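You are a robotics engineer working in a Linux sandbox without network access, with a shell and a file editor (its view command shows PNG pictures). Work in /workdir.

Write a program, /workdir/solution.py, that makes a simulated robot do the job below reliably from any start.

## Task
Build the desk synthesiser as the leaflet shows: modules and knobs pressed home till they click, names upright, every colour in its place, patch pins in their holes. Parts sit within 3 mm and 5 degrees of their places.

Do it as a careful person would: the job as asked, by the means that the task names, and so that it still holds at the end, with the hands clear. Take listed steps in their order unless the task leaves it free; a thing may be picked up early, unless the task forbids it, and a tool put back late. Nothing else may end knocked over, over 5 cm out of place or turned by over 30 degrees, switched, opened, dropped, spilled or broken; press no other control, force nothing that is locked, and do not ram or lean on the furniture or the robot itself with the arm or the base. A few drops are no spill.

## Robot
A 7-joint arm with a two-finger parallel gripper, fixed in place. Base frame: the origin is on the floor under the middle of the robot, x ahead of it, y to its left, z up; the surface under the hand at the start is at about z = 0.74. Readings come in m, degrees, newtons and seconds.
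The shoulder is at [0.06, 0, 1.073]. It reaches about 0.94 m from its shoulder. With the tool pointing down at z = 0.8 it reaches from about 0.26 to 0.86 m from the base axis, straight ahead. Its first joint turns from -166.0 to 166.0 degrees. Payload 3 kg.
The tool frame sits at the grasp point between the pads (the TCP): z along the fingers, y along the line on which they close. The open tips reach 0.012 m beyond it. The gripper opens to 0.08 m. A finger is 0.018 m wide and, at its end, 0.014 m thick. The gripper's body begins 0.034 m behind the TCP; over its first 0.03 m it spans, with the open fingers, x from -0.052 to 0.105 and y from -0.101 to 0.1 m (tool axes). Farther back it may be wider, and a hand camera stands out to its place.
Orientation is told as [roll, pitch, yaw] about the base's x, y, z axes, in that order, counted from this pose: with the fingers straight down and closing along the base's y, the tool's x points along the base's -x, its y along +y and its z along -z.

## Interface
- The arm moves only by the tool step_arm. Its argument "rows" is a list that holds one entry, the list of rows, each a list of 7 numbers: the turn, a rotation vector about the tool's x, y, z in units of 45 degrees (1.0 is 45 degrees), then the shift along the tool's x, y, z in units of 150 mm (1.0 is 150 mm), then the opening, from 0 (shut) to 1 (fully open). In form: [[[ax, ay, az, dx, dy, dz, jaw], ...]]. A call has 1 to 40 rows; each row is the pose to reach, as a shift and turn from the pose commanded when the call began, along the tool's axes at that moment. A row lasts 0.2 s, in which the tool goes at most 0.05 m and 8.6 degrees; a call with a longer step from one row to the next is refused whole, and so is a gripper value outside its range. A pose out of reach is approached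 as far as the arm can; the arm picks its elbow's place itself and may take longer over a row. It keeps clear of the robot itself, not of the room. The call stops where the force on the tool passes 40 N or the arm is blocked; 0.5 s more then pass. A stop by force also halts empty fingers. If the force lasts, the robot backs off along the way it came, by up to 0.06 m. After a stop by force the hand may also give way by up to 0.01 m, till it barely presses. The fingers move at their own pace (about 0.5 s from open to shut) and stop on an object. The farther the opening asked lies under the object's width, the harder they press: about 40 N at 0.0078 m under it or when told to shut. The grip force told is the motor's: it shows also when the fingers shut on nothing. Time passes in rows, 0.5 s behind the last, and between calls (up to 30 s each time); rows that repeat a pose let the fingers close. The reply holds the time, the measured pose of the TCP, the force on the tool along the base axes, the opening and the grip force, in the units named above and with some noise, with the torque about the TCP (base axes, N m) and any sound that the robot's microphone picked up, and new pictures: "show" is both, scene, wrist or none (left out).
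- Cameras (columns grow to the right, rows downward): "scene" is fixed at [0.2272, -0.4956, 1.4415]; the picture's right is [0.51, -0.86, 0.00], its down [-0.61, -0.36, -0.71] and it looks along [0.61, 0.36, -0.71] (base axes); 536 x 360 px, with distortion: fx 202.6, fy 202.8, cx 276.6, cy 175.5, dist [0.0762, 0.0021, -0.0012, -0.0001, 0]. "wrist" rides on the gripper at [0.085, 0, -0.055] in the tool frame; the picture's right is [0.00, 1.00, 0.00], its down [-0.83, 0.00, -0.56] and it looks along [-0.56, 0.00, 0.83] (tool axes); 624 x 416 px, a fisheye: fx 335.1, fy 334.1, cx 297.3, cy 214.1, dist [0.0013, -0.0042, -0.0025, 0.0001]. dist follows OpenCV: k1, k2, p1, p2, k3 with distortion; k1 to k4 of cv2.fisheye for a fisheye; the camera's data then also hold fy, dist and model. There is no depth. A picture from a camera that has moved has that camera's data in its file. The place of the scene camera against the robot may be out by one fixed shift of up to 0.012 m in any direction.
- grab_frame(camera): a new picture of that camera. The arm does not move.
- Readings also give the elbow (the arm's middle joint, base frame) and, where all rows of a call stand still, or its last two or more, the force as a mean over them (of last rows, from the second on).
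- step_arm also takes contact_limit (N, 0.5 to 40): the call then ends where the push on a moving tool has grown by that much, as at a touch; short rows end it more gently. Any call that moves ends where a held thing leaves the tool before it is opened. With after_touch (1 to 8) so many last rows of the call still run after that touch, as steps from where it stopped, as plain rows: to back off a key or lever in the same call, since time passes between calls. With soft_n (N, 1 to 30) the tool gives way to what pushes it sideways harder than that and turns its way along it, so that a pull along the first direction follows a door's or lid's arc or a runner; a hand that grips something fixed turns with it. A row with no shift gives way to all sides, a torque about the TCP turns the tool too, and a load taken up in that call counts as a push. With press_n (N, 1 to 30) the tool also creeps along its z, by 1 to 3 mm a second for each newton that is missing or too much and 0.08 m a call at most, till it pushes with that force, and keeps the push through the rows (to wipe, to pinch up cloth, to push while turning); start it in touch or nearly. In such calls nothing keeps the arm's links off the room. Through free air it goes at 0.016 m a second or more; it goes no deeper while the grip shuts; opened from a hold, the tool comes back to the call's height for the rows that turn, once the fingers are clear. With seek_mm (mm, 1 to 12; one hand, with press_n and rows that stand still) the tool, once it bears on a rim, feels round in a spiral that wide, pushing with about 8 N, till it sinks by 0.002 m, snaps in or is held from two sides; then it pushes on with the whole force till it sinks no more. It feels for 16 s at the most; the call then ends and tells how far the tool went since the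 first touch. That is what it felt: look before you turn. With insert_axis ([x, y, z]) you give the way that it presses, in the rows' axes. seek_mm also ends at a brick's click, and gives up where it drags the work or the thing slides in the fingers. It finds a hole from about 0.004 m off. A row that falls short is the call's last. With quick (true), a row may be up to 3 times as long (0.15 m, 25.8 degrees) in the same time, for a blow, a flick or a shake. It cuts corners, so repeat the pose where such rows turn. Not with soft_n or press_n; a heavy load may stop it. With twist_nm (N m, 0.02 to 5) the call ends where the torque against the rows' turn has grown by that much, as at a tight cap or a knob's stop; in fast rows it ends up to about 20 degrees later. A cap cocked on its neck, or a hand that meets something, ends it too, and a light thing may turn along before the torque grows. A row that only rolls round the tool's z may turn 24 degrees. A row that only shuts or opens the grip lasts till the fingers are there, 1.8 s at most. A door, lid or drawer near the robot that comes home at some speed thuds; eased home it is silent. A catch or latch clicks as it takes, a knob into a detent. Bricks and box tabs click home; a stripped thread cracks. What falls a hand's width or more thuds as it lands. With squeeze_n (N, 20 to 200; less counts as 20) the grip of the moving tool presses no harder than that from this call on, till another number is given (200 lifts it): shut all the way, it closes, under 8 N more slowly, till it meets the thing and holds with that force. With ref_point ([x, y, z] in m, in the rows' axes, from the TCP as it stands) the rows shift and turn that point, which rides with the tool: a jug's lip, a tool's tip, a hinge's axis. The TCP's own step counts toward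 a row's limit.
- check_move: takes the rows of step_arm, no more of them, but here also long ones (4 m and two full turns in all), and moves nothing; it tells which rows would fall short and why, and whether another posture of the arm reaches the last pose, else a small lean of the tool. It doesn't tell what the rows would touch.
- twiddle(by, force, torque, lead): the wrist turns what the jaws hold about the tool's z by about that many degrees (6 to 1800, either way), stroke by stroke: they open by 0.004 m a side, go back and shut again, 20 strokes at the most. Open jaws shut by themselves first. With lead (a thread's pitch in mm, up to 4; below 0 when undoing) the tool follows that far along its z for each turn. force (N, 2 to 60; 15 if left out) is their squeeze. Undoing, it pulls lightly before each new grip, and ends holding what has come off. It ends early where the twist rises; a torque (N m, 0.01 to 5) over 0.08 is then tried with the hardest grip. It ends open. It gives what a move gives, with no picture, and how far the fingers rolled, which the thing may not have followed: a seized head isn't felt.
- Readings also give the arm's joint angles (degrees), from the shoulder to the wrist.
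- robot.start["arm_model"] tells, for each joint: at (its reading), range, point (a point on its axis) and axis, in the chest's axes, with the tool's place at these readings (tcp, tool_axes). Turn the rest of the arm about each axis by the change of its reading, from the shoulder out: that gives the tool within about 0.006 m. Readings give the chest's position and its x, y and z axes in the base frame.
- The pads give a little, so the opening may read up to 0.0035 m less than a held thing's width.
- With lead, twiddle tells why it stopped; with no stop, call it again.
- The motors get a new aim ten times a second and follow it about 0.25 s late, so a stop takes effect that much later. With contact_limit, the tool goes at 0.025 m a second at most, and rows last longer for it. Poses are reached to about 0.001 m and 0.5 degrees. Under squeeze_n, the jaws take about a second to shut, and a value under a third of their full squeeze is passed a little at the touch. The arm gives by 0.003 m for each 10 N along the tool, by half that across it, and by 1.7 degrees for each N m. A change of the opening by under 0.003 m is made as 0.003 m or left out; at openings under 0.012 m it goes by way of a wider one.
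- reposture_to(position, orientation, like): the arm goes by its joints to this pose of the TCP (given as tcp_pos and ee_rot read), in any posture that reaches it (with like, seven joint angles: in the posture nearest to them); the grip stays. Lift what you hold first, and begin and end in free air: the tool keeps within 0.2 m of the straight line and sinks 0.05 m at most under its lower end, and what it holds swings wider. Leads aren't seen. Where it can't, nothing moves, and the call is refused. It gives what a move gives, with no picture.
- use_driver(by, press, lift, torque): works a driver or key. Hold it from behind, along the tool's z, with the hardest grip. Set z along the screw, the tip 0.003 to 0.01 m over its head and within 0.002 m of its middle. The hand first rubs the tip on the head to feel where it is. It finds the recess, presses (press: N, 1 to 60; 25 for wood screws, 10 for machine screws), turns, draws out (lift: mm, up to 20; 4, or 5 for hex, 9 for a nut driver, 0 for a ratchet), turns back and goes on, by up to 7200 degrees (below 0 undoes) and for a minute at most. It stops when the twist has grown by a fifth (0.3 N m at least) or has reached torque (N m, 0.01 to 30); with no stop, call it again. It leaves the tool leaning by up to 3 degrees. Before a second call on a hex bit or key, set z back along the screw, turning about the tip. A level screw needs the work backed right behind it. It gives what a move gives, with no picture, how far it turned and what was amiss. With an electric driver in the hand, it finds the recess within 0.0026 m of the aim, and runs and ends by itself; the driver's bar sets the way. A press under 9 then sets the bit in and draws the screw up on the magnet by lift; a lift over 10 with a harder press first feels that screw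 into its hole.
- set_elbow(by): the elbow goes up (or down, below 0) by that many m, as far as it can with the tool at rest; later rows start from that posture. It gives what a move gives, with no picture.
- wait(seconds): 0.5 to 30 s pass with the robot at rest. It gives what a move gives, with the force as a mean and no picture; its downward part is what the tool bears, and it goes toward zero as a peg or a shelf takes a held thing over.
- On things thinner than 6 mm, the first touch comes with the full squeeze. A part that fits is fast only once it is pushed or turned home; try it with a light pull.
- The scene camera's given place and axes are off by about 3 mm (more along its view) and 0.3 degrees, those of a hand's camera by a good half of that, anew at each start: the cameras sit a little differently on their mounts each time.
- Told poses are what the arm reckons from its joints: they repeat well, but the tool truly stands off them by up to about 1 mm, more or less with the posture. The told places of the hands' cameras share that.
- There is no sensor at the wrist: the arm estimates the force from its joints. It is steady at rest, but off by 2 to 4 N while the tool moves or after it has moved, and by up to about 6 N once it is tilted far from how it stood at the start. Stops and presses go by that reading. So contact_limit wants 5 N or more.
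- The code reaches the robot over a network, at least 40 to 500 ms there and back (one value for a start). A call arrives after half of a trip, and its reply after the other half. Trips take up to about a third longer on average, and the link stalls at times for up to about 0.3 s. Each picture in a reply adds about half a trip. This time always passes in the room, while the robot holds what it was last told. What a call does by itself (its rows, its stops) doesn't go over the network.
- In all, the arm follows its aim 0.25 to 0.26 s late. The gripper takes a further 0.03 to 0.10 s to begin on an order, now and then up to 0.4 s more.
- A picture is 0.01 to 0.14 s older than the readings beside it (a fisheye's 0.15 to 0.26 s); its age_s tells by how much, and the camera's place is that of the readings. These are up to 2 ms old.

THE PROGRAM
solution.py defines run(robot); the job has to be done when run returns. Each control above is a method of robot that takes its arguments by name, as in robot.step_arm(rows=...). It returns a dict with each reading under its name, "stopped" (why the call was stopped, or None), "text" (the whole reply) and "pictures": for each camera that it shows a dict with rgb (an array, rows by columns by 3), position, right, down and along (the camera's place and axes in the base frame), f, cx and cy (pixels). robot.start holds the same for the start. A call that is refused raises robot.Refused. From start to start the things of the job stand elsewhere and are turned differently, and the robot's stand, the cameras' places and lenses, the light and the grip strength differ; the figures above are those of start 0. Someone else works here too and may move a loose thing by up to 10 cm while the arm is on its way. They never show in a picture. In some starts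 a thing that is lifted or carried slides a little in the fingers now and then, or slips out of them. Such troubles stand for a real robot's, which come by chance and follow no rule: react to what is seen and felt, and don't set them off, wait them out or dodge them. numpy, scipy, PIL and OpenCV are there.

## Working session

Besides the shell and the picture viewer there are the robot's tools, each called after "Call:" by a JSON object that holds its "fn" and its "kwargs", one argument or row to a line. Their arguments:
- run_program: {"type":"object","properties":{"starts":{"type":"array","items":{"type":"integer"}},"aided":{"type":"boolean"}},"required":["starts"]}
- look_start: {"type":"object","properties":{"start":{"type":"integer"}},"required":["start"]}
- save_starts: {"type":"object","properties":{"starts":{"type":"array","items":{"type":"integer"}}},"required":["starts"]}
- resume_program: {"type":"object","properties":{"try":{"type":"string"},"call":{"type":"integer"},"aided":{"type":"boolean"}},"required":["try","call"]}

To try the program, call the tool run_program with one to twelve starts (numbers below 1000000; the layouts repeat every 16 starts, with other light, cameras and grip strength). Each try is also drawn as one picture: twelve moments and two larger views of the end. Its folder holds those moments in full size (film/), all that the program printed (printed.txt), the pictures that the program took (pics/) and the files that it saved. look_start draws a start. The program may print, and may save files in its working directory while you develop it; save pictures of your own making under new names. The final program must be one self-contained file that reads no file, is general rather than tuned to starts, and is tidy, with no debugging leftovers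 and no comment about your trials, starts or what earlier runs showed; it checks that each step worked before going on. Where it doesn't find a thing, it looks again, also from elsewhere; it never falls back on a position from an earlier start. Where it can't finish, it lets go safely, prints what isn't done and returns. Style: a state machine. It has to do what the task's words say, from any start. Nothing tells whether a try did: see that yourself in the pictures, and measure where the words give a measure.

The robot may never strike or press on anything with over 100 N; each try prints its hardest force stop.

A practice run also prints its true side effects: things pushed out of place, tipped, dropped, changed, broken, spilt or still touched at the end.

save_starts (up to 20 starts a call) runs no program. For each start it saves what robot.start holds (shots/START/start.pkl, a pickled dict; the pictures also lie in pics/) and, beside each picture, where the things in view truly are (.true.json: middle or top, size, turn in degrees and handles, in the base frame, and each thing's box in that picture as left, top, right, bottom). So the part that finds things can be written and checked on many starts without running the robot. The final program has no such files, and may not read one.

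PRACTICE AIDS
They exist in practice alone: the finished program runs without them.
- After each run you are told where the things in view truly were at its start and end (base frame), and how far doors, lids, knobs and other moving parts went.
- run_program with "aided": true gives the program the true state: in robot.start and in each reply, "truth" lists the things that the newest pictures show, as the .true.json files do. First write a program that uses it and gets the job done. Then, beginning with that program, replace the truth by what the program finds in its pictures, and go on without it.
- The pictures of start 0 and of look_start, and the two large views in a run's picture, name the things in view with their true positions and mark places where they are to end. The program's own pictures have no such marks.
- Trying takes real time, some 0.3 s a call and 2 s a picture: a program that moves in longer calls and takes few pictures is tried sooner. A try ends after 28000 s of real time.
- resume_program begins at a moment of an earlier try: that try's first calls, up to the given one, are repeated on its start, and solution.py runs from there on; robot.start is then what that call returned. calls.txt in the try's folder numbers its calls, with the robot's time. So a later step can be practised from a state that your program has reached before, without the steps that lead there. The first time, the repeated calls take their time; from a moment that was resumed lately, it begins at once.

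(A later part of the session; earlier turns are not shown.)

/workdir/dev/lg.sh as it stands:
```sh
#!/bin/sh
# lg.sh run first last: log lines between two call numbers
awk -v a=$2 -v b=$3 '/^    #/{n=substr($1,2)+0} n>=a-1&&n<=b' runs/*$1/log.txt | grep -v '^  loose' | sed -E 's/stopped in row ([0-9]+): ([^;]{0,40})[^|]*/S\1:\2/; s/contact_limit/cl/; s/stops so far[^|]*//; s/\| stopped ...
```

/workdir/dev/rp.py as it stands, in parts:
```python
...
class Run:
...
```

```bash
cd /workdir && for d in runs/02[3-6]_*; do awk -v d=$(basename $d) '/^[a-z_]+ \[/{s=$0} /^  grasp/{g=$0; sub(/.*yaw/,"yaw",g); sub(/open.*lean/,"lean",g); sub(/->.*/,"",g)} /contact_limit=8.0/{p=$0; match(p,/\[[^]]*\]/); p=substr(p,RSTART,RLENGTH)} /seek_mm/{ if (s ~ /pin/) {l=$0; sub(/stops so far.*/,"",l); sub(/step n3 press_n=10.0 seek_mm=5/,"",l); sub(/the tool went since the first touch/,"",l); sub(/^insert/,"",s); print substr(d,1,3) substr(d,10), s, g, l}}' $d/log.txt; done | cut -c1-260
```

```text
02380  [red pin in A1 try 2] yaw -180 tilt -32 bank 0 lean 58 v1.92      #290  t1118 [0.4144, 0.2761, 0.7971] F[0.0, 1.3, 0.5] w0.0105 stopped in row 3: it sank and bears again, or is held from two sides; the commanded pose is now the measured one : [0.0007, 0
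02380  [yellow pin in D4 try 2] yaw 180 tilt -32 bank 0 lean 58 v1.84      #358  t1324 [0.3064, 0.2989, 0.7994] F[-1.2, -1.9, 2.1] w0.0105 stopped in row 3: it sank and bears again, or is held from two sides; the commanded pose is now the measured one : [-0.00
02380  [green pin in D1 try 2] yaw -169 tilt -32 bank 0 lean 58 v1.84      #383  t1402 [0.3616, 0.2361, 0.7983] F[-0.7, 0.3, 1.9] w0.0105 stopped in row 3: it sank and bears again, or is held from two sides; the commanded pose is now the measured one : [0.0004
02381  [green pin in D1 try 1] yaw 80 tilt 50 bank 0 lean -40 v1.73      #387  t1162 [0.643, 0.3794, 0.8108] F[3.8, 0.2, 8.6] w0.0108  : [-0.0038, -0.0028, -0.0021] | 
02383  [red pin in C2 try 2] yaw 360 tilt 50 bank 0 lean -40 v1.79      #295  t848 [0.4045, 0.4567, 0.797] F[1.6, -1.0, 1.3] w0.0109 stopped in row 3: it sank and bears again, or is held from two sides; the commanded pose is now the measured one : [0.0001, -0.
02383  [yellow pin in D4 try 2] yaw 63 tilt -32 bank 0 lean 58 v1.92      #345  t974 [0.4222, 0.5123, 0.796] F[-1.0, 0.1, -0.2] w0.0107 stopped in row 3: it sank and bears again, or is held from two sides; the commanded pose is now the measured one : [0.0003, 
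02383  [green pin in D1 try 1] yaw 30 tilt 0 bank 0 lean -0 v2.63      #359  t1009 [0.382, 0.4592, 0.7964] F[-0.5, -0.6, 0.6] w0.0109 stopped in row 3: it sank and bears again, or is held from two sides; the commanded pose is now the measured one : [-0.0007, -
02385  [red pin in A1 try 2] yaw 91 tilt 50 bank 0 lean -40 v1.79      #311  t906 [0.4985, 0.4446, 0.7991] F[-0.7, -1.8, 1.9] w0.0105 stopped in row 3: it sank and bears again, or is held from two sides; the commanded pose is now the measured one : [-0.0004, -
02385  [yellow pin in D4 try 2] yaw 13 tilt 50 bank 0 lean -40 v1.79      #383  t1094 [0.5805, 0.4677, 0.797] F[0.4, 0.2, 2.8] w0.0109 stopped in row 3: it sank and bears again, or is held from two sides; the commanded pose is now the measured one : [0.0001, 0
02386  [red pin in A1 try 2] yaw 38 tilt 50 bank 0 lean -40 v1.79      #270  t733 [0.5255, 0.2516, 0.7983] F[0.0, -0.6, 1.9] w0.0105 stopped in row 3: it sank and bears again, or is held from two sides; the commanded pose is now the measured one : [-0.0008, -0
02386  [red pin in C2 try 2] yaw 32 tilt 50 bank 0 lean -40 v1.79      #296  t806 [0.533, 0.2082, 0.7992] F[0.3, -0.4, 2.3] w0.0108 stopped in row 3: it sank and bears again, or is held from two sides; the commanded pose is now the measured one : [-0.0012, 0.0
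02386  [green pin in A4 try 2] yaw 88 tilt 45 bank 0 lean -45 v1.78      #416  t1112 [0.4633, 0.2152, 0.7981] F[2.5, 2.4, 2.8] w0.0108 stopped in row 3: it sank and bears again, or is held from two sides; the commanded pose is now the measured one : [-0.0013, 
02387  [red pin in A1 try 2] yaw 89 tilt 50 bank 0 lean -40 v1.79      #382  t1112 [0.3518, 0.5213, 0.8011] F[0.8, 0.0, 0.6] w0.0102 stopped in row 3: it sank and bears again, or is held from two sides; the commanded pose is now the measured one : [0.0, -0.002
02387  [red pin in C2 try 4] yaw 92 tilt 50 bank 0 lean -40 v1.79      #418  t1207 [0.3947, 0.5251, 0.799] F[1.2, 1.1, 1.2] w0.0106 stopped in row 3: it sank and bears again, or is held from two sides; the commanded pose is now the measured one : [0.0017, -0.0
02387  [yellow pin in B3 try 2] yaw 92 tilt 50 bank 0 lean -40 v1.79      #442  t1260 [0.3965, 0.494, 0.8006] F[2.5, 0.1, 0.8] w0.0106 stopped in row 3: it sank and bears again, or is held from two sides; the commanded pose is now the measured one : [0.0006, -
02387  [yellow pin in D4 try 1] yaw 84 tilt -32 bank 0 lean 58 v1.75      #458  t1301 [0.4486, 0.5226, 0.7988] F[0.5, 0.5, 0.9] w0.0106 stopped in row 3: it sank and bears again, or is held from two sides; the commanded pose is now the measured one : [-0.0003,
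02387  [green pin in D1 try 1] yaw 30 tilt 0 bank 0 lean -0 v2.63      #472  t1332 [0.3861, 0.5643, 0.7962] F[2.6, 2.0, 1.1] w0.0109 stopped in row 3: it sank and bears again, or is held from two sides; the commanded pose is now the measured one : [-0.0002, -0
02387  [green pin in A4 try 1] yaw -135 tilt -32 bank 0 lean 58 v1.84      #485  t1384 [0.402, 0.4652, 0.7995] F[-3.5, -14.7, 9.8] w0.0102  : [0.0006, 0.0009, -0.0006] | 
02480  [red pin in A1 try 2] yaw -179 tilt -32 bank 0 lean 58 v1.92      #260  t742 [0.4147, 0.2754, 0.798] F[-1.2, 0.2, 1.3] w0.0105 stopped in row 3: it sank and bears again, or is held from two sides; the commanded pose is now the measured one : [0.0015, 0.
02480  [yellow pin in B3 try 2] yaw 180 tilt -32 bank 0 lean 58 v1.92      #308  t877 [0.3599, 0.3135, 0.8004] F[-0.4, -1.3, 0.1] w0.0105 stopped in row 3: it sank and bears again, or is held from two sides; the commanded pose is now the measured one : [-0.000
02480  [green pin in D1 try 2] yaw -172 tilt -32 bank 0 lean 58 v1.84      #377  t1080 [0.361, 0.236, 0.7994] F[-0.7, 0.5, 2.8] w0.0105 stopped in row 3: it sank and bears again, or is held from two sides; the commanded pose is now the measured one : [0.0016, 
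02487  [red pin in A1 try 2] yaw 90 tilt 50 bank 0 lean -40 v1.79      #292  t743 [0.3517, 0.5214, 0.8004] F[-0.6, 2.7, 1.2] w0.0106 stopped in row 3: it sank and bears again, or is held from two sides; the commanded pose is now the measured one : [-0.0001, -0
02487  [red pin in C2 try 2] yaw 90 tilt 50 bank 0 lean -40 v1.79      #314  t795 [0.394, 0.5247, 0.8005] F[2.9, 1.0, 0.2] w0.0106 stopped in row 3: it sank and bears again, or is held from two sides; the commanded pose is now the measured one : [0.0024, -0.00
02487  [green pin in D1 try 1] yaw 30 tilt 0 bank 0 lean -0 v2.63      #366  t904 [0.3859, 0.5635, 0.7961] F[0.9, 1.1, 0.6] w0.0109 stopped in row 3: it sank and bears again, or is held from two sides; the commanded pose is now the measured one : [0.0, -0.001,
02488  [red pin in A1 try 1] yaw -3 tilt -32 bank 0 lean 58 v1.89      #257  t645 [0.4902, 0.3064, 0.7942] F[-2.5, 0.4, 1.3] w0.0106 stopped in row 3: it sank and bears again, or is held from two sides; the commanded pose is now the measured one : [-0.0011, -0
02488  [yellow pin in B3 try 2] yaw -176 tilt -32 bank 0 lean 58 v1.92      #305  t760 [0.4248, 0.3044, 0.7964] F[1.2, -0.8, -0.7] w0.0106 stopped in row 3: it sank and bears again, or is held from two sides; the commanded pose is now the measured one : [-0.00
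02488  [green pin in D1 try 1] yaw 0 tilt -8 bank 0 lean -8 v2.54      #344  t854 [0.4674, 0.249, 0.797] F[-0.5, 1.8, 0.8] w0.011 stopped in row 3: it sank and bears again, or is held from two sides; the commanded pose is now the measured one : [-0.0031, -0.00
02488  [green pin in A4 try 1] yaw 28 tilt -32 bank 0 lean 58 v1.60      #356  t887 [0.4102, 0.3323, 0.7969] F[2.6, 0.8, 0.3] w0.0106 stopped in row 3: it sank and bears again, or is held from two sides; the commanded pose is now the measured one : [-0.0004, -
02489  [yellow pin in D4 try 2] yaw 52 tilt 50 bank 0 lean -40 v1.79      #327  t768 [0.8384, -0.0961, 0.7982] F[0.5, -0.7, 0.5] w0.0105 stopped in row 3: it sank and bears again, or is held from two sides; the commanded pose is now the measured one : [0.0016,
02491  [green pin in D1 try 2] yaw 121 tilt 50 bank 0 lean -40 v1.73      #388  t966 [0.6439, 0.5138, 0.8] F[0.0, -3.0, 1.0] w0.0105 stopped in row 3: it sank and bears again, or is held from two sides; the commanded pose is now the measured one : [-0.0012, -0
02492  [red pin in C2 try 5] yaw -179 tilt -32 bank 0 lean 58 v1.92      #338  t939 [0.6114, 0.3001, 0.7959] F[2.6, -1.3, 2.8] w0.0105 stopped in row 3: it sank and bears again, or is held from two sides; the commanded pose is now the measured one : [0.0016, -
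02493  [red pin in A1 try 2] yaw 119 tilt 45 bank 0 lean -45 v1.70      #302  t888 [0.6479, 0.2997, 0.798] F[3.8, -5.8, 7.0] w0.0106  : [-0.0013, 0.0021, -0.0005]
02493  [red pin in C2 try 2] yaw 122 tilt 45 bank 0 lean -45 v1.70      #328  t957 [0.6667, 0.2498, 0.7995] F[2.8, -0.2, 3.0] w0.0106 stopped in row 3: it sank and bears again, or is held from two sides; the commanded pose is now the measured one : [0.0018, -0
02493  [yellow pin in B3 try 1] yaw 0 tilt 0 bank 0 lean -0 v2.65      #340  t993 [0.6287, 0.2586, 0.7958] F[2.4, 0.2, 2.0] w0.0109 stopped in row 3: it sank and bears again, or is held from two sides; the commanded pose is now the measured one : [0.0, -0.002,
02493  [yellow pin in D4 try 2] yaw 59 tilt -32 bank 0 lean 58 v1.92      #362  t1054 [0.6529, 0.2046, 0.7944] F[1.4, 1.4, 2.8] w0.0109 stopped in row 3: it sank and bears again, or is held from two sides; the commanded pose is now the measured one : [0.0006, 
02493  [green pin in D1 try 2] yaw 120 tilt 45 bank 0 lean -45 v1.78      #392  t1130 [0.6981, 0.2528, 0.7982] F[2.7, 0.3, 2.8] w0.0106 stopped in row 3: it sank and bears again, or is held from two sides; the commanded pose is now the measured one : [0.0001, 
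02494  [red pin in C2 try 2] yaw 61 tilt 50 bank 0 lean -40 v1.79      #283  t824 [0.4422, 0.2388, 0.7987] F[0.4, -0.4, 0.4] w0.0108 stopped in row 3: it sank and bears again, or is held from two sides; the commanded pose is now the measured one : [-0.0019, 0.
02494  [yellow pin in D4 try 2] yaw 55 tilt 50 bank 0 lean -40 v1.73      #330  t951 [0.3951, 0.2519, 0.7995] F[1.0, 1.5, 1.8] w0.0108 stopped in row 3: it sank and bears again, or is held from two sides; the commanded pose is now the measured one : [-0.001, 0
02494  [green pin in D1 try 2] yaw 90 tilt 50 bank 0 lean -40 v1.73      #356  t1033 [0.444, 0.2091, 0.7985] F[-0.9, 0.6, 3.3] w0.0108 stopped in row 3: it sank and bears again, or is held from two sides; the commanded pose is now the measured one : [0.0, 0.00
02494  [green pin in A4 try 2] yaw 89 tilt 45 bank 0 lean -45 v1.78      #380  t1106 [0.442, 0.3164, 0.7986] F[-2.8, -1.7, 2.2] w0.0108 stopped in row 3: it sank and bears again, or is held from two sides; the commanded pose is now the measured one : [-0.001, 
02495  [red pin in A1 try 2] yaw 210 tilt 50 bank 0 lean -40 v1.79      #276  t699 [0.6652, -0.2282, 0.7975] F[-1.2, 2.0, -0.3] w0.0106 stopped in row 3: it sank and bears again, or is held from two sides; the commanded pose is now the measured one : [-0.0021,
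02495  [red pin in C2 try 1] yaw -78 tilt -32 bank 0 lean 58 v1.92      #288  t737 [0.6391, -0.2721, 0.7967] F[1.1, 2.1, 0.8] w0.0108 stopped in row 3: it sank and bears again, or is held from two sides; the commanded pose is now the measured one : [-0.0015, 0
025100  [red pin in A1 try 1] yaw 127 tilt 45 bank 0 lean -45 v1.54      #253  t635 [0.5777, 0.3144, 0.7965] F[0.7, 2.7, 2.0] w0.0105 stopped in row 3: it sank and bears again, or is held from two sides; the commanded pose is now the measured one : [0.0005, 0.
025100  [red pin in C2 try 2] yaw -169 tilt -32 bank 0 lean 58 v1.92      #276  t700 [0.5919, 0.2689, 0.7943] F[-1.7, 0.5, 0.5] w0.0105 stopped in row 3: it sank and bears again, or is held from two sides; the commanded pose is now the measured one : [0.0004, 
025100  [yellow pin in D4 try 2] yaw -179 tilt -32 bank 0 lean 58 v1.92      #323  t820 [0.5814, 0.2243, 0.7942] F[0.2, 0.2, 2.5] w0.0105 stopped in row 3: it sank and bears again, or is held from two sides; the commanded pose is now the measured one : [0.0002
025102  [red pin in A1 try 2] yaw 36 tilt 50 bank 0 lean -40 v1.79      #275  t622 [0.5255, 0.2508, 0.8011] F[3.5, 0.5, 4.1] w0.0104 stopped in row 3: it sank and bears again, or is held from two sides; the commanded pose is now the measured one : [0.0014, -0.
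025102  [yellow pin in D4 try 3] yaw 40 tilt 50 bank 0 lean -40 v1.73      #364  t808 [0.5252, 0.1601, 0.8006] F[2.6, -0.1, 2.8] w0.0108 stopped in row 3: it sank and bears again, or is held from two sides; the commanded pose is now the measured one : [-0.0006
025102  [green pin in D1 try 2] yaw 60 tilt -32 bank 0 lean 58 v1.92      #390  t865 [0.5724, 0.2065, 0.796] F[6.5, -0.2, 3.6] w0.0108 stopped in row 3: it sank and bears again, or is held from two sides; the commanded pose is now the measured one : [-0.0012, 
025103  [yellow pin in B3 try 3] yaw 83 tilt -32 bank 0 lean 58 v1.47      #360  t914 [0.405, 0.4971, 0.7943] F[2.3, 1.4, 4.3] w0.0104 stopped in row 3: it sank and bears again, or is held from two sides; the commanded pose is now the measured one : [-0.0006, 
02590  [red pin in C2 try 2] yaw 64 tilt 50 bank 0 lean -40 v1.79      #292  t822 [0.5219, 0.2249, 0.7968] F[1.2, -1.4, 0.0] w0.0109 stopped in row 3: it sank and bears again, or is held from two sides; the commanded pose is now the measured one : [-0.001, 0.0
02597  [red pin in A1 try 6] yaw 60 tilt 50 bank 0 lean -40 v1.79      #597  t1753 [0.7008, 0.2984, 0.7813] F[-2.2, -4.8, 9.0] w0.0104  : [-0.0024, 0.0055, -0.0004] | 
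02597  [yellow pin in B3 try 3] yaw 273 tilt 50 bank 0 lean -40 v1.79      #771  t2246 [0.7397, 0.2785, 0.7818] F[0.4, -0.9, 0.4] w0.0107 stopped in row 3: it sank and bears again, or is held from two sides; the commanded pose is now the measured one : [-0.001
02597  [green pin in A4 try 5] yaw 141 tilt 50 bank 0 lean -40 v1.79      #1058  t2875 [0.7702, 0.3156, 0.7774] F[-0.3, -1.7, 1.1] w0.0109 stopped in row 3: it sank and bears again, or is held from two sides; the commanded pose is now the measured one : [-0.00
02597  [green pin in A4 try 7] yaw 140 tilt 50 bank 0 lean -40 v1.79      #1090  t2964 [0.7766, 0.3182, 0.7777] F[-2.8, 2.5, 8.2] w0.0109  : [0.0048, 0.0024, -0.0001] | 
02597  [green pin in A4 try 8] yaw 330 tilt 0 bank 0 lean -0 v2.63      #1606  t4517 [0.548, 0.3881, 0.7956] F[0.5, -2.4, 1.7] w0.0109 stopped in row 3: it sank and bears again, or is held from two sides; the commanded pose is now the measured one : [0.0019, -
02598  [red pin in A1 try 1] yaw 297 tilt 45 bank 0 lean -45 v1.72      #281  t740 [0.4116, 0.209, 0.7983] F[0.7, -0.2, 0.8] w0.0106 stopped in row 3: it sank and bears again, or is held from two sides; the commanded pose is now the measured one : [-0.0004, -0
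02598  [red pin in C2 try 6] yaw 88 tilt 50 bank 0 lean -40 v1.79      #331  t873 [0.374, 0.1851, 0.7995] F[0.5, 1.4, 2.3] w0.0106 stopped in row 3: it sank and bears again, or is held from two sides; the commanded pose is now the measured one : [-0.0013, 0.00
02598  [green pin in A4 try 2] yaw 94 tilt 50 bank 0 lean -40 v1.40      #441  t1145 [0.3599, 0.2484, 0.8023] F[-2.3, -1.8, 7.9] w0.0101  : [-0.0032, 0.0015, -0.0006]
026104  [red pin in C2 try 2] yaw -180 tilt -32 bank 0 lean 58 v1.92      #268  t670 [0.4528, 0.2653, 0.7952] F[-0.7, 0.0, 2.5] w0.0106 stopped in row 3: it sank and bears again, or is held from two sides; the commanded pose is now the measured one : [0.001, 0
026104  [green pin in D1 try 1] yaw 195 tilt 0 bank 0 lean -0 v2.59      #322  t811 [0.4732, 0.2457, 0.8058] F[3.5, 0.0, 8.4] w0.0113  : [0.0034, -0.0046, -0.0029] | 
026104  [green pin in D1 try 2] yaw 19 tilt -32 bank 0 lean 58 v1.92      #339  t864 [0.4687, 0.2414, 0.7978] F[-3.1, 1.2, 3.4] w0.0104 stopped in row 3: it sank and bears again, or is held from two sides; the commanded pose is now the measured one : [0.0012, 
026105  [red pin in A1 try 2] yaw 341 tilt 45 bank 0 lean -45 v1.72      #288  t714 [0.7623, -0.0306, 0.8] F[-0.2, 0.5, 1.9] w0.0106 stopped in row 3: it sank and bears again, or is held from two sides; the commanded pose is now the measured one : [-0.003, -0.
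026105  [yellow pin in B3 try 2] yaw 322 tilt 45 bank 0 lean -45 v1.78      #323  t806 [0.7939, -0.0802, 0.7981] F[-1.7, -4.5, 0.6] w0.0109 stopped in row 3: it sank and bears again, or is held from two sides; the commanded pose is now the measured one : [0.00
026105  [yellow pin in D4 try 2] yaw 53 tilt 50 bank 0 lean -40 v1.79      #351  t867 [0.8359, -0.0978, 0.7979] F[-0.6, -2.0, 0.6] w0.0109 stopped in row 3: it sank and bears again, or is held from two sides; the commanded pose is now the measured one : [-0.00
026105  [green pin in A4 try 1] yaw -81 tilt -32 bank 0 lean 58 v1.84      #393  t969 [0.7781, -0.111, 0.7982] F[-2.0, -3.0, -0.9] w0.0106 stopped in row 3: it sank and bears again, or is held from two sides; the commanded pose is now the measured one : [0.0, 
026107  [red pin in A1 try 2] yaw -46 tilt -32 bank 0 lean 58 v1.73      #286  t770 [0.605, 0.4655, 0.794] F[0.8, 3.6, 7.4] w0.0106  : [-0.0028, -0.0051, -0.0109] | 
026107  [red pin in C2 try 2] yaw 80 tilt 50 bank 0 lean -40 v1.79      #324  t860 [0.6618, 0.4702, 0.7972] F[-0.6, 1.4, -0.7] w0.0109 stopped in row 3: it sank and bears again, or is held from two sides; the commanded pose is now the measured one : [0.0004, -
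026107  [yellow pin in B3 try 2] yaw 248 tilt 50 bank 0 lean -40 v1.79      #346  t919 [0.6674, 0.4435, 0.7976] F[0.4, 0.2, -1.4] w0.0109 stopped in row 3: it sank and bears again, or is held from two sides; the commanded pose is now the measured one : [0.0, -
026107  [yellow pin in D4 try 2] yaw 250 tilt 50 bank 0 lean -40 v1.79      #368  t988 [0.7058, 0.4642, 0.7965] F[0.1, 1.4, 0.5] w0.0109 stopped in row 3: it sank and bears again, or is held from two sides; the commanded pose is now the measured one : [0.0004,
026107  [green pin in A4 try 1] yaw 29 tilt -32 bank 0 lean 58 v1.84      #405  t1082 [0.6709, 0.4104, 0.7976] F[1.8, 1.2, -1.1] w0.0109 stopped in row 3: it sank and bears again, or is held from two sides; the commanded pose is now the measured one : [-0.0005
026109  [yellow pin in B3 try 1] yaw 0 tilt 0 bank 0 lean -0 v2.65      #311  t772 [0.6286, 0.2581, 0.7958] F[-1.4, -1.3, 1.5] w0.011 stopped in row 3: it sank and bears again, or is held from two sides; the commanded pose is now the measured one : [0.0, -0.00
026110  [green pin in A4 try 2] yaw 91 tilt 45 bank 0 lean -45 v1.78      #418  t1068 [0.4351, 0.309, 0.8057] F[-0.7, 2.8, 11.2] w0.0106  : [-0.0031, -0.0036, -0.0047] | 
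026111  [red pin in C2 try 1] yaw -78 tilt -32 bank 0 lean 58 v1.92      #268  t724 [0.6419, -0.2715, 0.8082] F[-3.7, 1.4, 7.6] w0.0107  : [0.0024, 0.0056, -0.0015] | 
026113  [green pin in D1 try 1] yaw 81 tilt 45 bank 0 lean -45 v1.72      #362  t916 [0.6495, 0.3747, 0.8114] F[4.1, 6.0, 8.2] w0.0108  : [0.0022, -0.0055, -0.0008]
```

```bash
cd /workdir && cat src/45_plan.py
```

```text
# ---------------------------------------------------------------------------------- planning

TILTS = np.array([-32, -24, -16, -8, 0, 8, 16, 24, 32, 40, 45, 50], float)
TILT_RANGE = (-47.0, 59.0)
LEAST_HOLD = 0.15
SPARE_DEGREES = 7.0
PIN_SHORTFALL = 0.004


@dataclass(eq=False)
class Seat:
    """A place in the case's frame and the part that belongs there."""
    name: str
    kind: str
    colour: str
    x: float
    y: float
    base: 'Seat' = None
    tries: int = 0

    def part(self, case):
        """The part as it sits when it is home."""
        z = {'module': MODULE_PANEL, 'knob': MODULE_PANEL + 0.0024 + LENGTH['knob'] / 2,
             'pin': PATCH_PANEL + LENGTH['pin'] / 2}[self.kind]
        place = (self.kind, self.colour, case.at(self.x, self.y, z), -UP)
        return Module(*place, name=heading(case.yaw + 90.0)) if self.kind == 'module' else Part(*place)


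@dataclass
class Grasp:
    """A tool pose on a part; once it is held, offset tells how far off that pose the fingers closed."""
    pose: Pose
    opening: float
    width: float
    part: Part
    value: float
    offset: np.ndarray = None

    @cached_property
    def centre(self):
        """The part's centre in the tool's frame."""
        return (self.part.centre - self.pose.place) @ self.pose.axes

    @cached_property
    def axis(self):
        """The part's axis in the tool's frame."""
        return self.part.axis @ self.pose.axes

    @property
    def lean(self):
        """The tilt of the tool at which the part's axis points straight down."""
        return -math.degrees(math.atan2(self.axis[0], self.axis[2]))


def hold(part, places, axes, endwise):
    """How well the pads would cover the part, from 0 to 1, for each tool pose."""
    if part.kind == 'module':
        stations = -np.linspace(0.002, TAB_HEIGHT, 14)
    else:
        stations = np.arange(0.0005 - LENGTH[part.kind] / 2, LENGTH[part.kind] / 2, 0.001)
    x, _, z = np.moveaxis((part.centre + np.outer(stations, part.axis) - places[:, None]) @ axes, -1, 0)
    depth = np.minimum(0.009 - np.abs(x), np.minimum(0.012 - z, z + 0.008))
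    if endwise and part.kind != 'module':
        return 0.6 * ramp(depth.min(1), 0.0005, 0.005)
    return np.minimum(1.0, np.clip(depth, 0, 0.004).sum(1) / 0.048) * (0.6 if endwise else 1.0)


def tab_grips(module):
    """The ways to close on a module's tab, across it or end to end."""
    ways = []
    for turn, endwise in ((0, False), (180, False), (90, True), (270, True)):
        closing = module.axes @ heading(turn)
        yaw, square, bank = tool_angles(np.column_stack([np.cross(closing, module.axis), closing, module.axis]))
        least, most = (-88, 88) if endwise else (-32, 50)
        leans = np.append(TILTS - square, 0.0)
        leans = leans[(leans >= least) & (leans <= most) & (np.abs(square + leans) < 55)]
        if abs(bank) < 40 and module.slant < 97:
            ways.append((lattice(yaw, square + leans, bank), 2 * TAB_HALF[int(endwise)],
                         module.centre - 0.003 * module.axis, endwise))
    return ways


def grips(part, skew):
    """The ways to close on a part: the tool's angles, the width, where the tips end, whether end to end."""
    if part.kind == 'module':
        return tab_grips(part)
    base = np.append(part.centre[:2], part.foot + (0.004 if part.standing else 0.0007))
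    if part.standing:
        return [(lattice(np.arange(0, 360, 15), TILTS, 0.0), 2 * RADIUS[part.kind], base, False)]
    tip = TIP_LENGTH if part.kind == 'pin' else 0.0
    angles = lattice(part.frame.yaw + skew + np.array([0.0, 180.0]), TILTS, 0.0)
    return [(angles, 2 * RADIUS[part.kind], base, False),
            (angles + (90, 0, 0), LENGTH[part.kind] + tip, base + tip / 2 * part.axis * (1, 1, 0), True)]


class Planner:
    """Chooses how to take a part and where to bring it, for one state of the room."""

    def __init__(self, kinematics, room, without=None):
        self.kinematics, self.room = kinematics, room
        self.relief = Relief(room, without)

    def comfort(self, places, axes):
        """From 0 to 1 with the arm's ease in these poses, less for doubts; -inf where it can't."""
        joints, spare = self.kinematics.posture(places, axes)
        headroom = self.relief.headroom(self.kinematics.links(joints))
        doubt = self.relief.doubt(places, axes)
        ease = ramp(spare, 0, 20) - np.sqrt(ramp(doubt, 0, 0.3)) - ramp(headroom, 0.03, 0.005)
        return np.where((spare > SPARE_DEGREES) & (headroom > 0.005), ease, -np.inf)

    def grasps(self, part, skew=0.0, step=0.0016):
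        """The workable grasps of a part; closing jaws square it by the skew."""
        found, module = [], part.kind == 'module'
        upright, normal = module or part.standing, -part.axis if module else UP
        for angles, width, base, endwise in grips(part, skew):
            squaring = Rotation.from_euler('z', 0.0 if endwise else skew, degrees=True)
            squared = replace(part, axis=squaring.apply(part.axis))
            shifts = np.arange(-0.016, 0.0161, step)
            angles = np.repeat(angles, len(shifts), 0)
            axes = tool_axes(*angles.T)
            x, _, z = (normal @ axes).T
            places = (base + np.resize(shifts, len(axes))[:, None] * np.cross(axes[:, :, 1], normal)
                      + np.outer(0.009 * np.abs(x) - 0.012 * z, normal))
            ideal = hold(squared, places, axes, endwise).reshape(-1, len(shifts))
            keep = (ideal > np.maximum(LEAST_HOLD, 0.85 * upright * ideal.max(1, keepdims=True))).ravel()
            comfort = np.full(len(keep), -np.inf)
            if keep.any():
                comfort[keep] = self.comfort(places[keep], axes[keep])
            angles, axes, places, comfort = (a[np.isfinite(comfort)] for a in (angles, axes, places, comfort))
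            up = heading(angles[:, 0] + 90.0, angles[:, 2] + 90.0)
            lean = np.degrees(np.arccos(np.clip(-axes[:, :, 2] @ normal, -1, 1)))
            for play, bonus in ((0.007 if module and endwise else 0.010, 0.15), (0.005, 0.0)) if len(axes) else ():
                opening = width + play + (0.0 if endwise else 0.00035 * abs(skew))
                lows = [self.relief.lowest(places, axes, opening, width, margin) for margin in (0.001, 0.003)]
                tight, roomy = (places + np.maximum(low - places[:, 2], 0)[:, None] * up / up[:, 2:] for low in lows)
                firm, safe = (hold(squared, raised, axes, endwise) for raised in (tight, roomy))
                off_centre = np.linalg.norm(np.cross(part.centre - tight, axes[:, :, 2]), axis=1)
                value = (np.sqrt(firm) + np.sqrt(safe) + bonus + 0.5 * comfort - np.abs(angles[:, 1:]) @ (0.003, 0.01)
                         - upright * (10 * off_centre + 0.01 * lean) - 0.02 * abs(skew))
                found += [Grasp(Pose(tight[i], *angles[i]), opening, width, squared, value[i])
                          for i in np.flatnonzero(firm > LEAST_HOLD)]
        return found

    def skewed_grasps(self, part):
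        """Further grasps of a hemmed-in part, some of them square to the tray or the case."""
        squares = [(frame.yaw - part.frame.yaw + 45.0) % 90.0 - 45.0 for frame in (self.room.tray, self.room.case)]
        return [grasp for skew in (-24.0, -12.0, 12.0, 24.0, *squares) if abs(skew) <= 24.0
                for grasp in self.grasps(part, skew, step=0.0008)]

    def fitting(self, grasp, home, slack=0.0):
        """The best tool pose that has the held part at its home, and its worth, -inf for none."""
        tilt = np.clip(grasp.lean, *TILT_RANGE)
        if abs(grasp.axis[1]) > 0.2 or abs(grasp.lean - tilt) > slack:
            return None, -np.inf
        yaws = self.room.case.yaw + np.arange(0.0, 360.0, 15.0)
        if home.kind == 'module':
            name = tool_axes(0.0, grasp.lean) @ (grasp.part.name @ grasp.pose.axes)
            yaws = np.array([home.frame.yaw - bearing(name)])
        axes = tool_axes(yaws, tilt)
        places = home.centre - axes @ grasp.centre
        tight, roomy = (places[:, 2] - self.relief.lowest(places, axes, grasp.width + play, grasp.width, margin)
                        for play, margin in ((0.005, 0.002), (0.008, 0.004)))
        allowed = PIN_SHORTFALL if home.kind == 'pin' else 0.0
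        places[:, 2] -= np.clip(tight, -allowed, 0.0)
        worth = 0.5 * self.comfort(places, axes) + 0.5 * ramp(roomy, -0.006, 0.002)
        worth = np.where(tight >= -allowed, worth - 0.0002 * np.abs(wrap(yaws - grasp.pose.yaw)), -np.inf)
        best = worth.argmax()
        return Pose(places[best], yaws[best], tilt), worth[best]

    def direct(self, grasps, home):
        """The best grasp with which the part can go straight home, and the tool's pose there."""
        best, best_value, worths = (None, None), -np.inf, {}
        for grasp in grasps:
            hang = (round(grasp.pose.yaw) if home.kind == 'module' else 0, round(grasp.lean),
                    *np.round(grasp.centre / 0.001))
            if grasp.value + worths.get(hang, 1.0) > best_value:
                pose, worths[hang] = self.fitting(grasp, home)
                if grasp.value + worths[hang] > best_value:
                    best, best_value = (grasp, pose), grasp.value + worths[hang]
        return best

    def touching(self, point, yaw):
        """The easiest tool pose near this yaw that has the shut fingertips on the point."""
        turns, tilts = lattice(np.arange(-180.0, 180.0, 30.0), (0.0, -16.0, 16.0)).T
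        axes = tool_axes(yaw + turns, tilts)
        places = point - lowest_edges(axes)
        best = (self.comfort(places, axes) - 0.02 * np.abs(tilts) - 0.001 * np.abs(turns)).argmax()
        return Pose(places[best], yaw + turns[best], tilts[best])

    def spots(self):
        """Free level places on the tray and on the desk beside it, the roomiest first."""
        room = self.room
        flat = lattice(np.arange(-0.06, 0.25, 0.02), np.arange(-0.12, 0.03, 0.02))
        flat[:, 0] *= np.sign(room.tray.local(room.case.at())[0])
        points = spread(room.tray.row, flat)
        points[:, 2] = [room.ground_under(point) for point in points]
        free = self.relief.height(points, 0.028) < points[:, 2] + 0.001
        points = points[free & room.on_desk(points, -0.048) & (points[:, 2] < RIM)]
        space = sum(self.relief.height(points, margin) < points[:, 2] + 0.004 for margin in (0.04, 0.06, 0.075))
        reach = np.abs(self.kinematics.radius(points) - 0.55)
        return points[np.argsort(-space - 1.5 * (points[:, 2] > DESK) + 10 * reach)]

    def berthing(self, grasp):
        """Like resting, for a module: level, in a free place where a module has lain before."""
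        options = []
        for berth in self.room.berths:
            if self.relief.height(berth.bulk(), 0.004).max() < berth.foot + 0.002:
                for way in (1, -1):
                    lying = replace(berth, colour=grasp.part.colour, name=way * berth.name)
                    pose, worth = self.fitting(grasp, lying, slack=30.0)
                    if np.isfinite(worth):
                        far = np.linalg.norm(pose.place - grasp.pose.place)
                        options.append((pose, lying, 1.0 - worth + far + abs(grasp.lean - pose.tilt) / 30))
        return min(options, key=lambda option: option[2], default=None)

    def resting(self, grasp):
        """The best tool pose in which to put the held part down for a better grasp; or None.

        Gives the pose, the part as it will lie, and the cost of what is then still to do.
        """
        part = grasp.part
        if part.kind == 'module':
            return self.berthing(grasp)
        tilts = np.arange(-34.0, 51.0, 2.0)
        rises = np.degrees(np.arcsin(np.clip((tool_axes(0.0, tilts) @ grasp.axis)[:, 2], -1, 1)))
        attitudes = [(0.0, 0.5, 28.0), (90.0, 2.0, 3.0)] + [(-90.0, 0.0, 5.0)] * (part.kind == 'knob')
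        costs = np.array([np.where(np.abs(rises - rise) <= slack, cost + np.abs(rises - rise) / 40, np.inf)
                          for rise, cost, slack in attitudes]) + np.abs(tilts) / 400
        attitude, index = np.unravel_index(costs.argmin(), costs.shape)
        spots = self.spots()[:12]
        if not np.isfinite(costs.min()) or not len(spots):
            return None
        rise, below = attitudes[attitude][0], depth_below(part.kind, math.sin(math.radians(rises[index])))
        which, yaws = lattice(np.arange(len(spots)), np.arange(0.0, 360.0, 20.0)).T
        ground, tilts = spots[which.astype(int)], np.full(len(yaws), tilts[index])
        axes = tool_axes(yaws, tilts)
        places = ground + (below + 0.0007) * UP - axes @ grasp.centre
        fall = np.maximum(0, self.relief.lowest(places, axes, grasp.width + 0.008, grasp.width, 0.003) - places[:, 2])
        places[:, 2] += fall
        worth = np.where(fall < 0.006, 0.5 * self.comfort(places, axes) - 100 * fall - 0.03 * which, -np.inf)
        directions = heading(bearing(axes @ grasp.axis), rise)
        centres = ground + (RADIUS[part.kind] if rise == 0 else LENGTH[part.kind] / 2) * UP
        if rise == 0:
            next_places = ground + 0.0165 * UP - 0.005 * directions
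            next_axes, *turned = (tool_axes(bearing(directions) + turn, 50.0) for turn in (180, 172, 188))
            blocked = np.max([self.relief.lowest(next_places, axes, 0.03, 0.012, 0.004) for axes in turned], 0)
            worth += np.maximum(self.comfort(next_places, next_axes), -3)
            worth -= 100 * np.maximum(blocked - next_places[:, 2], 0)
        best = worth.argmax()
        if not np.isfinite(worth[best]):
            return None
        lying = replace(part, centre=centres[best], axis=directions[best])
        return Pose(places[best], yaws[best], tilts[best]), lying, costs.min()

    def indirect(self, grasps):
        """The best of these grasps with which the part can be put down elsewhere; or None."""
        best, best_value, tried = None, -np.inf, {}
        for grasp in grasps:
            if grasp.value <= best_value or len(tried) >= 12:
                break
            hang = (round(grasp.lean / 4), round(grasp.axis[1]), grasp.width)
            if hang not in tried:
                tried[hang] = self.resting(grasp)
            if tried[hang] and grasp.value - tried[hang][2] > best_value:
                best, best_value = grasp, grasp.value - tried[hang][2]
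        return best

    def nudging(self, part):
        """Where to set the fingertips and how to shift them so that the part lies better; or None."""
        return self.toppling(part) if part.kind == 'module' else self.rolling(part)

    def rolling(self, part):
        """A pose of the shut fingertips on a lying part, and the shift that rolls it into the open."""
        along, crown = float(bearing(part.axis)), part.centre + RADIUS[part.kind] * UP
        way, yaws, tilts, behind = lattice((-90.0, 90.0), (along, along + 180.0), TILTS[np.abs(TILTS) < 35],
                                           np.arange(0.004, 0.0201, 0.002)).T
        sides, axes = heading(along + way), tool_axes(yaws, tilts)
        steps = np.arange(0.0, 0.04, 0.002)
        ahead = part.centre + (RADIUS[part.kind] + steps)[:, None] * sides[:, None]
        open_way = np.cumprod(self.relief.height(ahead, 0.004) < part.foot + 0.005, 1).sum(1) * 0.002
        rolled = np.minimum(behind - 0.002, open_way)
        places, shifts = crown + (0.014 - behind)[:, None] * sides - lowest_edges(axes), 2 * rolled[:, None] * sides
        clear = np.all([self.relief.lowest(places + share * shifts, axes, 0.0, 0.0, 0.001) < places[:, 2]
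                        for share in (0.0, 0.5, 1.0)], 0)
        worth = 100 * rolled + 50 * open_way + 0.5 * self.comfort(places, axes) - 0.01 * np.abs(tilts)
        worth[~clear | (rolled < 0.002)] = -np.inf
        best = worth.argmax()
        return (Pose(places[best], yaws[best], tilts[best]), shifts[best]) if np.isfinite(worth[best]) else None

    def toppling(self, module):
        """A pose of the open fingertips before an overturned module, and the shift that tips it back."""
        along, top = module.frame.yaw, module.bulk()[:, 2].max()
        way = heading(along + 90.0) * math.copysign(1, heading(along + 90.0) @ module.axis)
        yaws, tilts, depths, gaps = lattice((along - 90.0, along + 90.0), TILTS[np.abs(TILTS) < 35],
                                            (0.013, 0.010, 0.007, 0.004), (0.035, 0.024, 0.016, 0.011, 0.007)).T
        axes = tool_axes(yaws, tilts)
        places = np.append(module.centre[:2], top) - np.outer(gaps, way) - np.outer(depths, UP) - lowest_edges(axes)
        shifts = np.outer(gaps + 0.028, way)
        stages = [(Relief(self.room), 0.0)] + [(self.relief, share) for share in (0.25, 0.5, 0.75, 1.0)]
        clear = np.all([relief.lowest(places + share * shifts, axes, FULL_OPENING, FULL_OPENING, 0.002) < places[:, 2]
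                        for relief, share in stages], 0)
        worth = 0.5 * self.comfort(places, axes) + 10 * np.sqrt(depths) + 3 * gaps - 0.004 * np.abs(tilts)
        worth[~clear] = -np.inf
        best = worth.argmax()
        return (Pose(places[best], yaws[best], tilts[best]), shifts[best]) if np.isfinite(worth[best]) else None
```

```bash
cd /workdir/dev && cat > a.py <<'E'
from rp import *
for n,a,b in (('026_start107',279,289),('026_start110',412,421),('026_start111',262,270),('025_start98',276,283)):
    R=Run(n); print(n)
    for i in range(a,b):
        c=R.calls[i]; r=c[2]; print(i,{k:v for k,v in c[1].items() if k not in('rows','show','insert_axis')}, r['tcp_pos'], r['ee_rot'], r['grip_width'], r['finger_force'], r['wrist_force'], r['moment'])
E
PYTHONPATH=. python a.py; sh lg.sh 2>/dev/null; cd ..; sh dev/lg.sh 026_start110 395 424
```

```text
    #394 step n3  t982 [0.4413, 0.201, 0.8362] F[0.0, 1.4, -1.8] w0.0185  
  held off[0.0004 0.     0.0003]
check [green pin in D1 try 2]
    #395 step n22  PIC t987 [0.5307, 0.3118, 0.9405] F[-2.7, 0.0, -0.5] w0.0799  
  case [  0.5287   0.3393   0.78   227.7403] mount [ 0.0009 -0.001  -0.0009 -0.0041  0.0004  0.0022]
choose [green pin in D1 try 2]
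  part green pin [0.8251 0.2763 0.746 ] ax[ 0.99 -0.16  0.  ] q0.71 f0
inspect [green pin in A4 try 0]
    #396 step n30  PIC t993 [0.8138, 0.3341, 0.8774] F[0.0, 2.3, 0.4] w0.0799  
    #397 set_ n0  t994 [0.8142, 0.334, 0.8764] F[1.1, 2.3, 0.7] w0.0799  out of reach, approached as far as the arm can: row 1 | 
    #398 step n1  PIC t995 [0.8143, 0.3337, 0.8763] F[1.2, 2.3, 0.6] w0.0799  
    #399 step n4  PIC t997 [0.7902, 0.2281, 0.8775] F[1.5, 2.1, -0.7] w0.0799  
  part green pin [0.8249 0.2756 0.746 ] ax[ 0.99 -0.17  0.  ] q0.74 f0
plan [green pin in A4 try 1]
  grasp [0.8314 0.2745 0.7556] yaw 260 tilt 32 bank 0 open 0.043 c[-0.0051 -0.0065  0.0082] lean -62 v1.82 -> None
grip [green pin in A4 try 1]
    #400 step n40  t1008 [0.5815, 0.1739, 0.8263] F[0.0, 1.5, -0.5] w0.0429  
    #401 step n12  t1011 [0.8309, 0.2755, 0.7749] F[0.6, 1.5, -0.6] w0.0429  
    #402 step n4 cl=8.0 t1012 [0.8319, 0.2746, 0.7561] F[0.8, 1.9, 1.0] w0.0429  
    #403 step n3  t1014 [0.8319, 0.2746, 0.7562] F[0.8, 1.9, 0.9] w0.0323  
    #404 step n2  t1015 [0.8316, 0.2742, 0.7739] F[-1.1, 0.7, -1.6] w0.0323  
set_down [green pin in A4 try 1]
    #405 step n40  t1024 [0.6835, 0.0415, 0.7987] F[0.3, 1.6, 0.7] w0.032  
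    #406 step n11  t1026 [0.6832, 0.0408, 0.7738] F[-1.0, 1.1, -0.2] w0.032  
    #407 step n3 cl=8.0 t1028 [0.6842, 0.0416, 0.7634] F[-0.1, 1.3, 1.2] w0.032 S3:the force on the tool changed by as much
    #408 step n2  t1029 [0.6842, 0.0416, 0.7634] F[-0.3, 0.4, -0.2] w0.0399  
    #409 step n3  t1030 [0.6836, 0.0414, 0.7983] F[-1.4, -0.3, -0.3] w0.0399  
inspect [green pin in A4 try 1]
    #410 step n7  PIC t1032 [0.6857, 0.1073, 0.883] F[1.4, 2.1, -0.2] w0.0799  
    #411 step n4  PIC t1034 [0.6299, 0.0109, 0.8822] F[1.8, 1.5, -0.8] w0.0799  
  part green pin [0.6829 0.0473 0.752 ] ax[ 0.01 -1.   -0.  ] q0.72 f0
plan [green pin in A4 try 2]
  grasp [0.6829 0.0553 0.7615] yaw 91 tilt 45 bank 0 open 0.022 c[-0.0011 -0.      0.0124] lean -45 v1.78 -> [0.4369 0.3038 0.79  ]
grip [green pin in A4 try 2]
    #412 step n12  t1038 [0.6838, 0.055, 0.7815] F[1.1, 1.1, 3.6] w0.0215  
    #413 step n4 cl=8.0 t1040 [0.683, 0.0551, 0.7614] F[0.0, 0.8, 1.8] w0.0215  
    #414 step n3  t1041 [0.6828, 0.055, 0.7612] F[-0.5, 0.5, 2.1] w0.0109  
    #415 step n2  t1043 [0.6827, 0.0548, 0.7795] F[0.8, 1.0, 0.2] w0.0109  
insert [green pin in A4 try 2]
    #416 step n31  t1050 [0.4383, 0.3116, 0.8184] F[-0.3, -0.7, 3.7] w0.0106  
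    #417 step n4 cl=8.0 t1051 [0.4382, 0.3122, 0.8107] F[0.5, 0.6, 4.9] w0.0106 S4:the force on the tool changed by as much
    #418 step n3 press_n=10.0 seek_mm=5 t1068 [0.4351, 0.309, 0.8057] F[-0.7, 2.8, 11.2] w0.0106  the tool went since the first touch: [-0.0031, -0.0036, -0.0047] | 
    #419 step n1  t1069 [0.4354, 0.3088, 0.8057] F[-0.5, 2.7, 8.8] w0.0106  
    #420 step n2  t1070 [0.4355, 0.3086, 0.8058] F[-0.2, 0.9, 2.2] w0.0188  
    #421 step n3  t1072 [0.4345, 0.3073, 0.8396] F[0.0, 1.3, 1.2] w0.0188  
  held off[-0.0001 -0.     -0.0005]
check [green pin in A4 try 2]
    #422 step n40  t1080 [0.5254, 0.3109, 0.9354] F[-1.3, 0.0, 0.1] w0.0799  
    #423 step n3  PIC t1081 [0.53, 0.3114, 0.9404] F[-1.2, -0.4, -0.1] w0.0799  
  case [  0.5283   0.3395   0.78   227.7491] mount [ 0.0009 -0.001  -0.0009 -0.0041  0.0004  0.0022]
choose [green pin in A4 try 2]
  part green pin [0.6829 0.0473 0.752 ] ax[ 0.01 -1.   -0.  ] q0.72 f0
review [green pin in A4 try 2]
    #424 step n3  PIC t1083 [0.4955, 0.2744, 0.94] F[-1.4, 1.2, -0.8] w0.0799  Traceback (most recent call last):
  File "/workdir/dev/a.py", line 1, in <module>
    from rp import *
  File "/workdir/dev/rp.py", line 2, in <module>
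    from ds import *
  File "/workdir/dev/ds.py", line 1, in <module>
    import data, pickle, os, time, sys
  File "/workdir/dev/data.py", line 2, in <module>
    from geo import *
  File "/workdir/dev/geo.py", line 1, in <module>
    import numpy as np, cv2, pickle
ModuleNotFoundError: No module named 'cv2'
```

```bash
cd /workdir/dev && echo $PYTHONPATH; python a.py
```

```text
026_start107
279 {'squeeze_n': 200} [0.8388, 0.1125, 0.7815] [-0.1, -32.1, -46.0] 0.0218 0.0 [0.3, 1.4, -1.1] [-0.24, -0.01, 0.01]
280 {'squeeze_n': 200, 'contact_limit': 8.0} [0.8392, 0.1133, 0.7623] [-0.1, -32.1, -46.0] 0.0218 0.1 [-0.8, 2.3, -0.9] [-0.23, -0.29, 0.01]
281 {'squeeze_n': 20} [0.8392, 0.1133, 0.7622] [-0.1, -32.1, -46.0] 0.0109 18.2 [-0.9, 2.4, -1.0] [-0.25, -0.29, 0.0]
282 {'squeeze_n': 200} [0.8395, 0.1133, 0.7804] [0.0, -32.0, -46.4] 0.0109 18.5 [-1.0, 3.0, -1.3] [-0.3, -0.26, -0.11]
283 {'squeeze_n': 200} [0.6076, 0.4681, 0.8259] [-0.2, 58.0, 126.5] 0.0106 17.5 [-2.1, 4.4, -1.8] [-0.55, -0.34, 0.05]
284 {'squeeze_n': 200} [0.6067, 0.4703, 0.8145] [0.5, 57.7, 127.1] 0.0106 17.8 [-1.8, 2.7, -0.7] [-0.34, -0.15, 0.08]
285 {'squeeze_n': 200, 'contact_limit': 8.0} [0.6077, 0.47, 0.8048] [-0.7, 58.4, 126.0] 0.0109 18.2 [0.0, 3.2, -0.3] [-0.32, -0.06, -0.02]
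286 {'squeeze_n': 200, 'press_n': 10.0, 'seek_mm': 5} [0.605, 0.4655, 0.794] [-0.1, 58.4, 128.0] 0.0106 17.2 [0.8, 3.6, 7.4] [-0.45, -0.19, 0.18]
287 {'squeeze_n': 200} [0.6056, 0.4665, 0.7942] [-0.4, 58.3, 127.8] 0.0182 0.0 [0.7, 5.2, -0.5] [-0.23, -0.18, 0.15]
288 {'squeeze_n': 200} [0.6027, 0.466, 0.8247] [0.2, 58.0, 128.3] 0.0188 0.1 [-1.8, 2.9, -1.9] [-0.44, -0.3, 0.12]
026_start110
412 {'squeeze_n': 200} [0.6838, 0.055, 0.7815] [0.2, 45.0, 90.5] 0.0215 0.0 [1.1, 1.1, 3.6] [0.12, 0.06, -0.11]
413 {'squeeze_n': 200, 'contact_limit': 8.0} [0.683, 0.0551, 0.7614] [-0.3, 45.4, 90.1] 0.0215 0.0 [0.0, 0.8, 1.8] [0.17, -0.09, 0.01]
414 {'squeeze_n': 20} [0.6828, 0.055, 0.7612] [-0.3, 45.4, 90.1] 0.0109 17.9 [-0.5, 0.5, 2.1] [0.25, -0.18, 0.03]
415 {'squeeze_n': 200} [0.6827, 0.0548, 0.7795] [-0.3, 45.4, 90.1] 0.0109 32.3 [0.8, 1.0, 0.2] [-0.01, 0.17, -0.18]
416 {'squeeze_n': 200} [0.4383, 0.3116, 0.8184] [0.0, -44.9, -102.3] 0.0106 31.6 [-0.3, -0.7, 3.7] [0.45, -0.13, -0.04]
417 {'squeeze_n': 200, 'contact_limit': 8.0} [0.4382, 0.3122, 0.8107] [0.0, -44.8, -102.3] 0.0106 32.2 [0.5, 0.6, 4.9] [0.24, 0.04, -0.11]
418 {'squeeze_n': 200, 'press_n': 10.0, 'seek_mm': 5} [0.4351, 0.309, 0.8057] [0.0, -45.3, -101.3] 0.0106 31.9 [-0.7, 2.8, 11.2] [-0.02, -0.01, -0.08]
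419 {'squeeze_n': 200} [0.4354, 0.3088, 0.8057] [-0.1, -45.2, -101.3] 0.0106 31.5 [-0.5, 2.7, 8.8] [-0.03, -0.01, -0.04]
420 {'squeeze_n': 200} [0.4355, 0.3086, 0.8058] [-0.1, -45.2, -101.3] 0.0188 0.1 [-0.2, 0.9, 2.2] [0.0, -0.11, 0.0]
026_start111
262 {'squeeze_n': 200} [0.6225, -0.5001, 0.7816] [0.4, -31.9, -77.7] 0.0221 0.1 [-0.1, 2.1, 0.9] [-0.12, 0.02, -0.11]
263 {'squeeze_n': 200, 'contact_limit': 8.0} [0.6225, -0.5001, 0.7616] [-0.1, -32.0, -77.9] 0.0221 0.1 [0.4, 2.1, 1.4] [-0.22, 0.18, -0.11]
264 {'squeeze_n': 20} [0.6224, -0.5001, 0.7616] [-0.1, -32.0, -77.9] 0.0109 17.1 [0.4, 2.1, 1.5] [-0.22, 0.19, -0.1]
265 {'squeeze_n': 200} [0.6229, -0.4995, 0.7801] [-0.1, -32.0, -77.9] 0.0107 29.0 [-0.6, 1.7, 1.2] [-0.28, -0.01, -0.1]
266 {'squeeze_n': 200} [0.6391, -0.2768, 0.8153] [0.0, 57.8, -89.8] 0.0107 29.2 [-0.3, 0.5, 0.9] [0.09, 0.11, 0.12]
267 {'squeeze_n': 200, 'contact_limit': 8.0} [0.6393, -0.2769, 0.8099] [0.0, 57.8, -89.9] 0.0107 29.2 [-0.9, 1.4, 3.0] [0.02, -0.07, 0.32]
268 {'squeeze_n': 200, 'press_n': 10.0, 'seek_mm': 5} [0.6419, -0.2715, 0.8082] [-0.2, 58.0, -89.9] 0.0107 29.1 [-3.7, 1.4, 7.6] [-0.14, 0.01, 0.13]
269 {'squeeze_n': 200} [0.6422, -0.271, 0.8199] [0.0, 58.0, -89.8] 0.0107 28.9 [0.0, 1.8, 1.0] [0.06, -0.1, 0.15]
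025_start98
276 {'contact_limit': 8.0} [0.7546, 0.2459, 0.7561] [0.3, 44.8, -62.3] 0.0224 0.1 [1.4, 0.2, 1.2] [0.03, 0.28, 0.19]
277 {} [0.7538, 0.2457, 0.7561] [0.3, 44.8, -62.3] 0.0106 40.3 [2.4, -0.1, -0.2] [0.09, 0.23, 0.22]
278 {} [0.7538, 0.2456, 0.7743] [0.3, 44.8, -62.3] 0.0106 40.0 [0.0, 0.4, -1.4] [0.13, 0.14, -0.03]
279 {} [0.4133, 0.2093, 0.818] [0.4, -45.0, 87.2] 0.0106 40.1 [1.5, 0.4, 0.9] [-0.07, 0.2, 0.06]
280 {'contact_limit': 8.0} [0.4125, 0.2092, 0.8107] [0.4, -45.0, 87.2] 0.0106 40.0 [0.2, 1.4, -0.5] [0.3, 0.24, -0.06]
281 {'press_n': 10.0, 'seek_mm': 5} [0.4116, 0.209, 0.7983] [-0.2, -45.3, 88.1] 0.0106 39.9 [0.7, -0.2, 0.8] [0.16, 0.19, 0.1]
282 {} [0.4116, 0.209, 0.7983] [-0.2, -45.3, 88.1] 0.0186 0.0 [1.7, -0.2, -0.5] [0.15, 0.17, 0.09]
```

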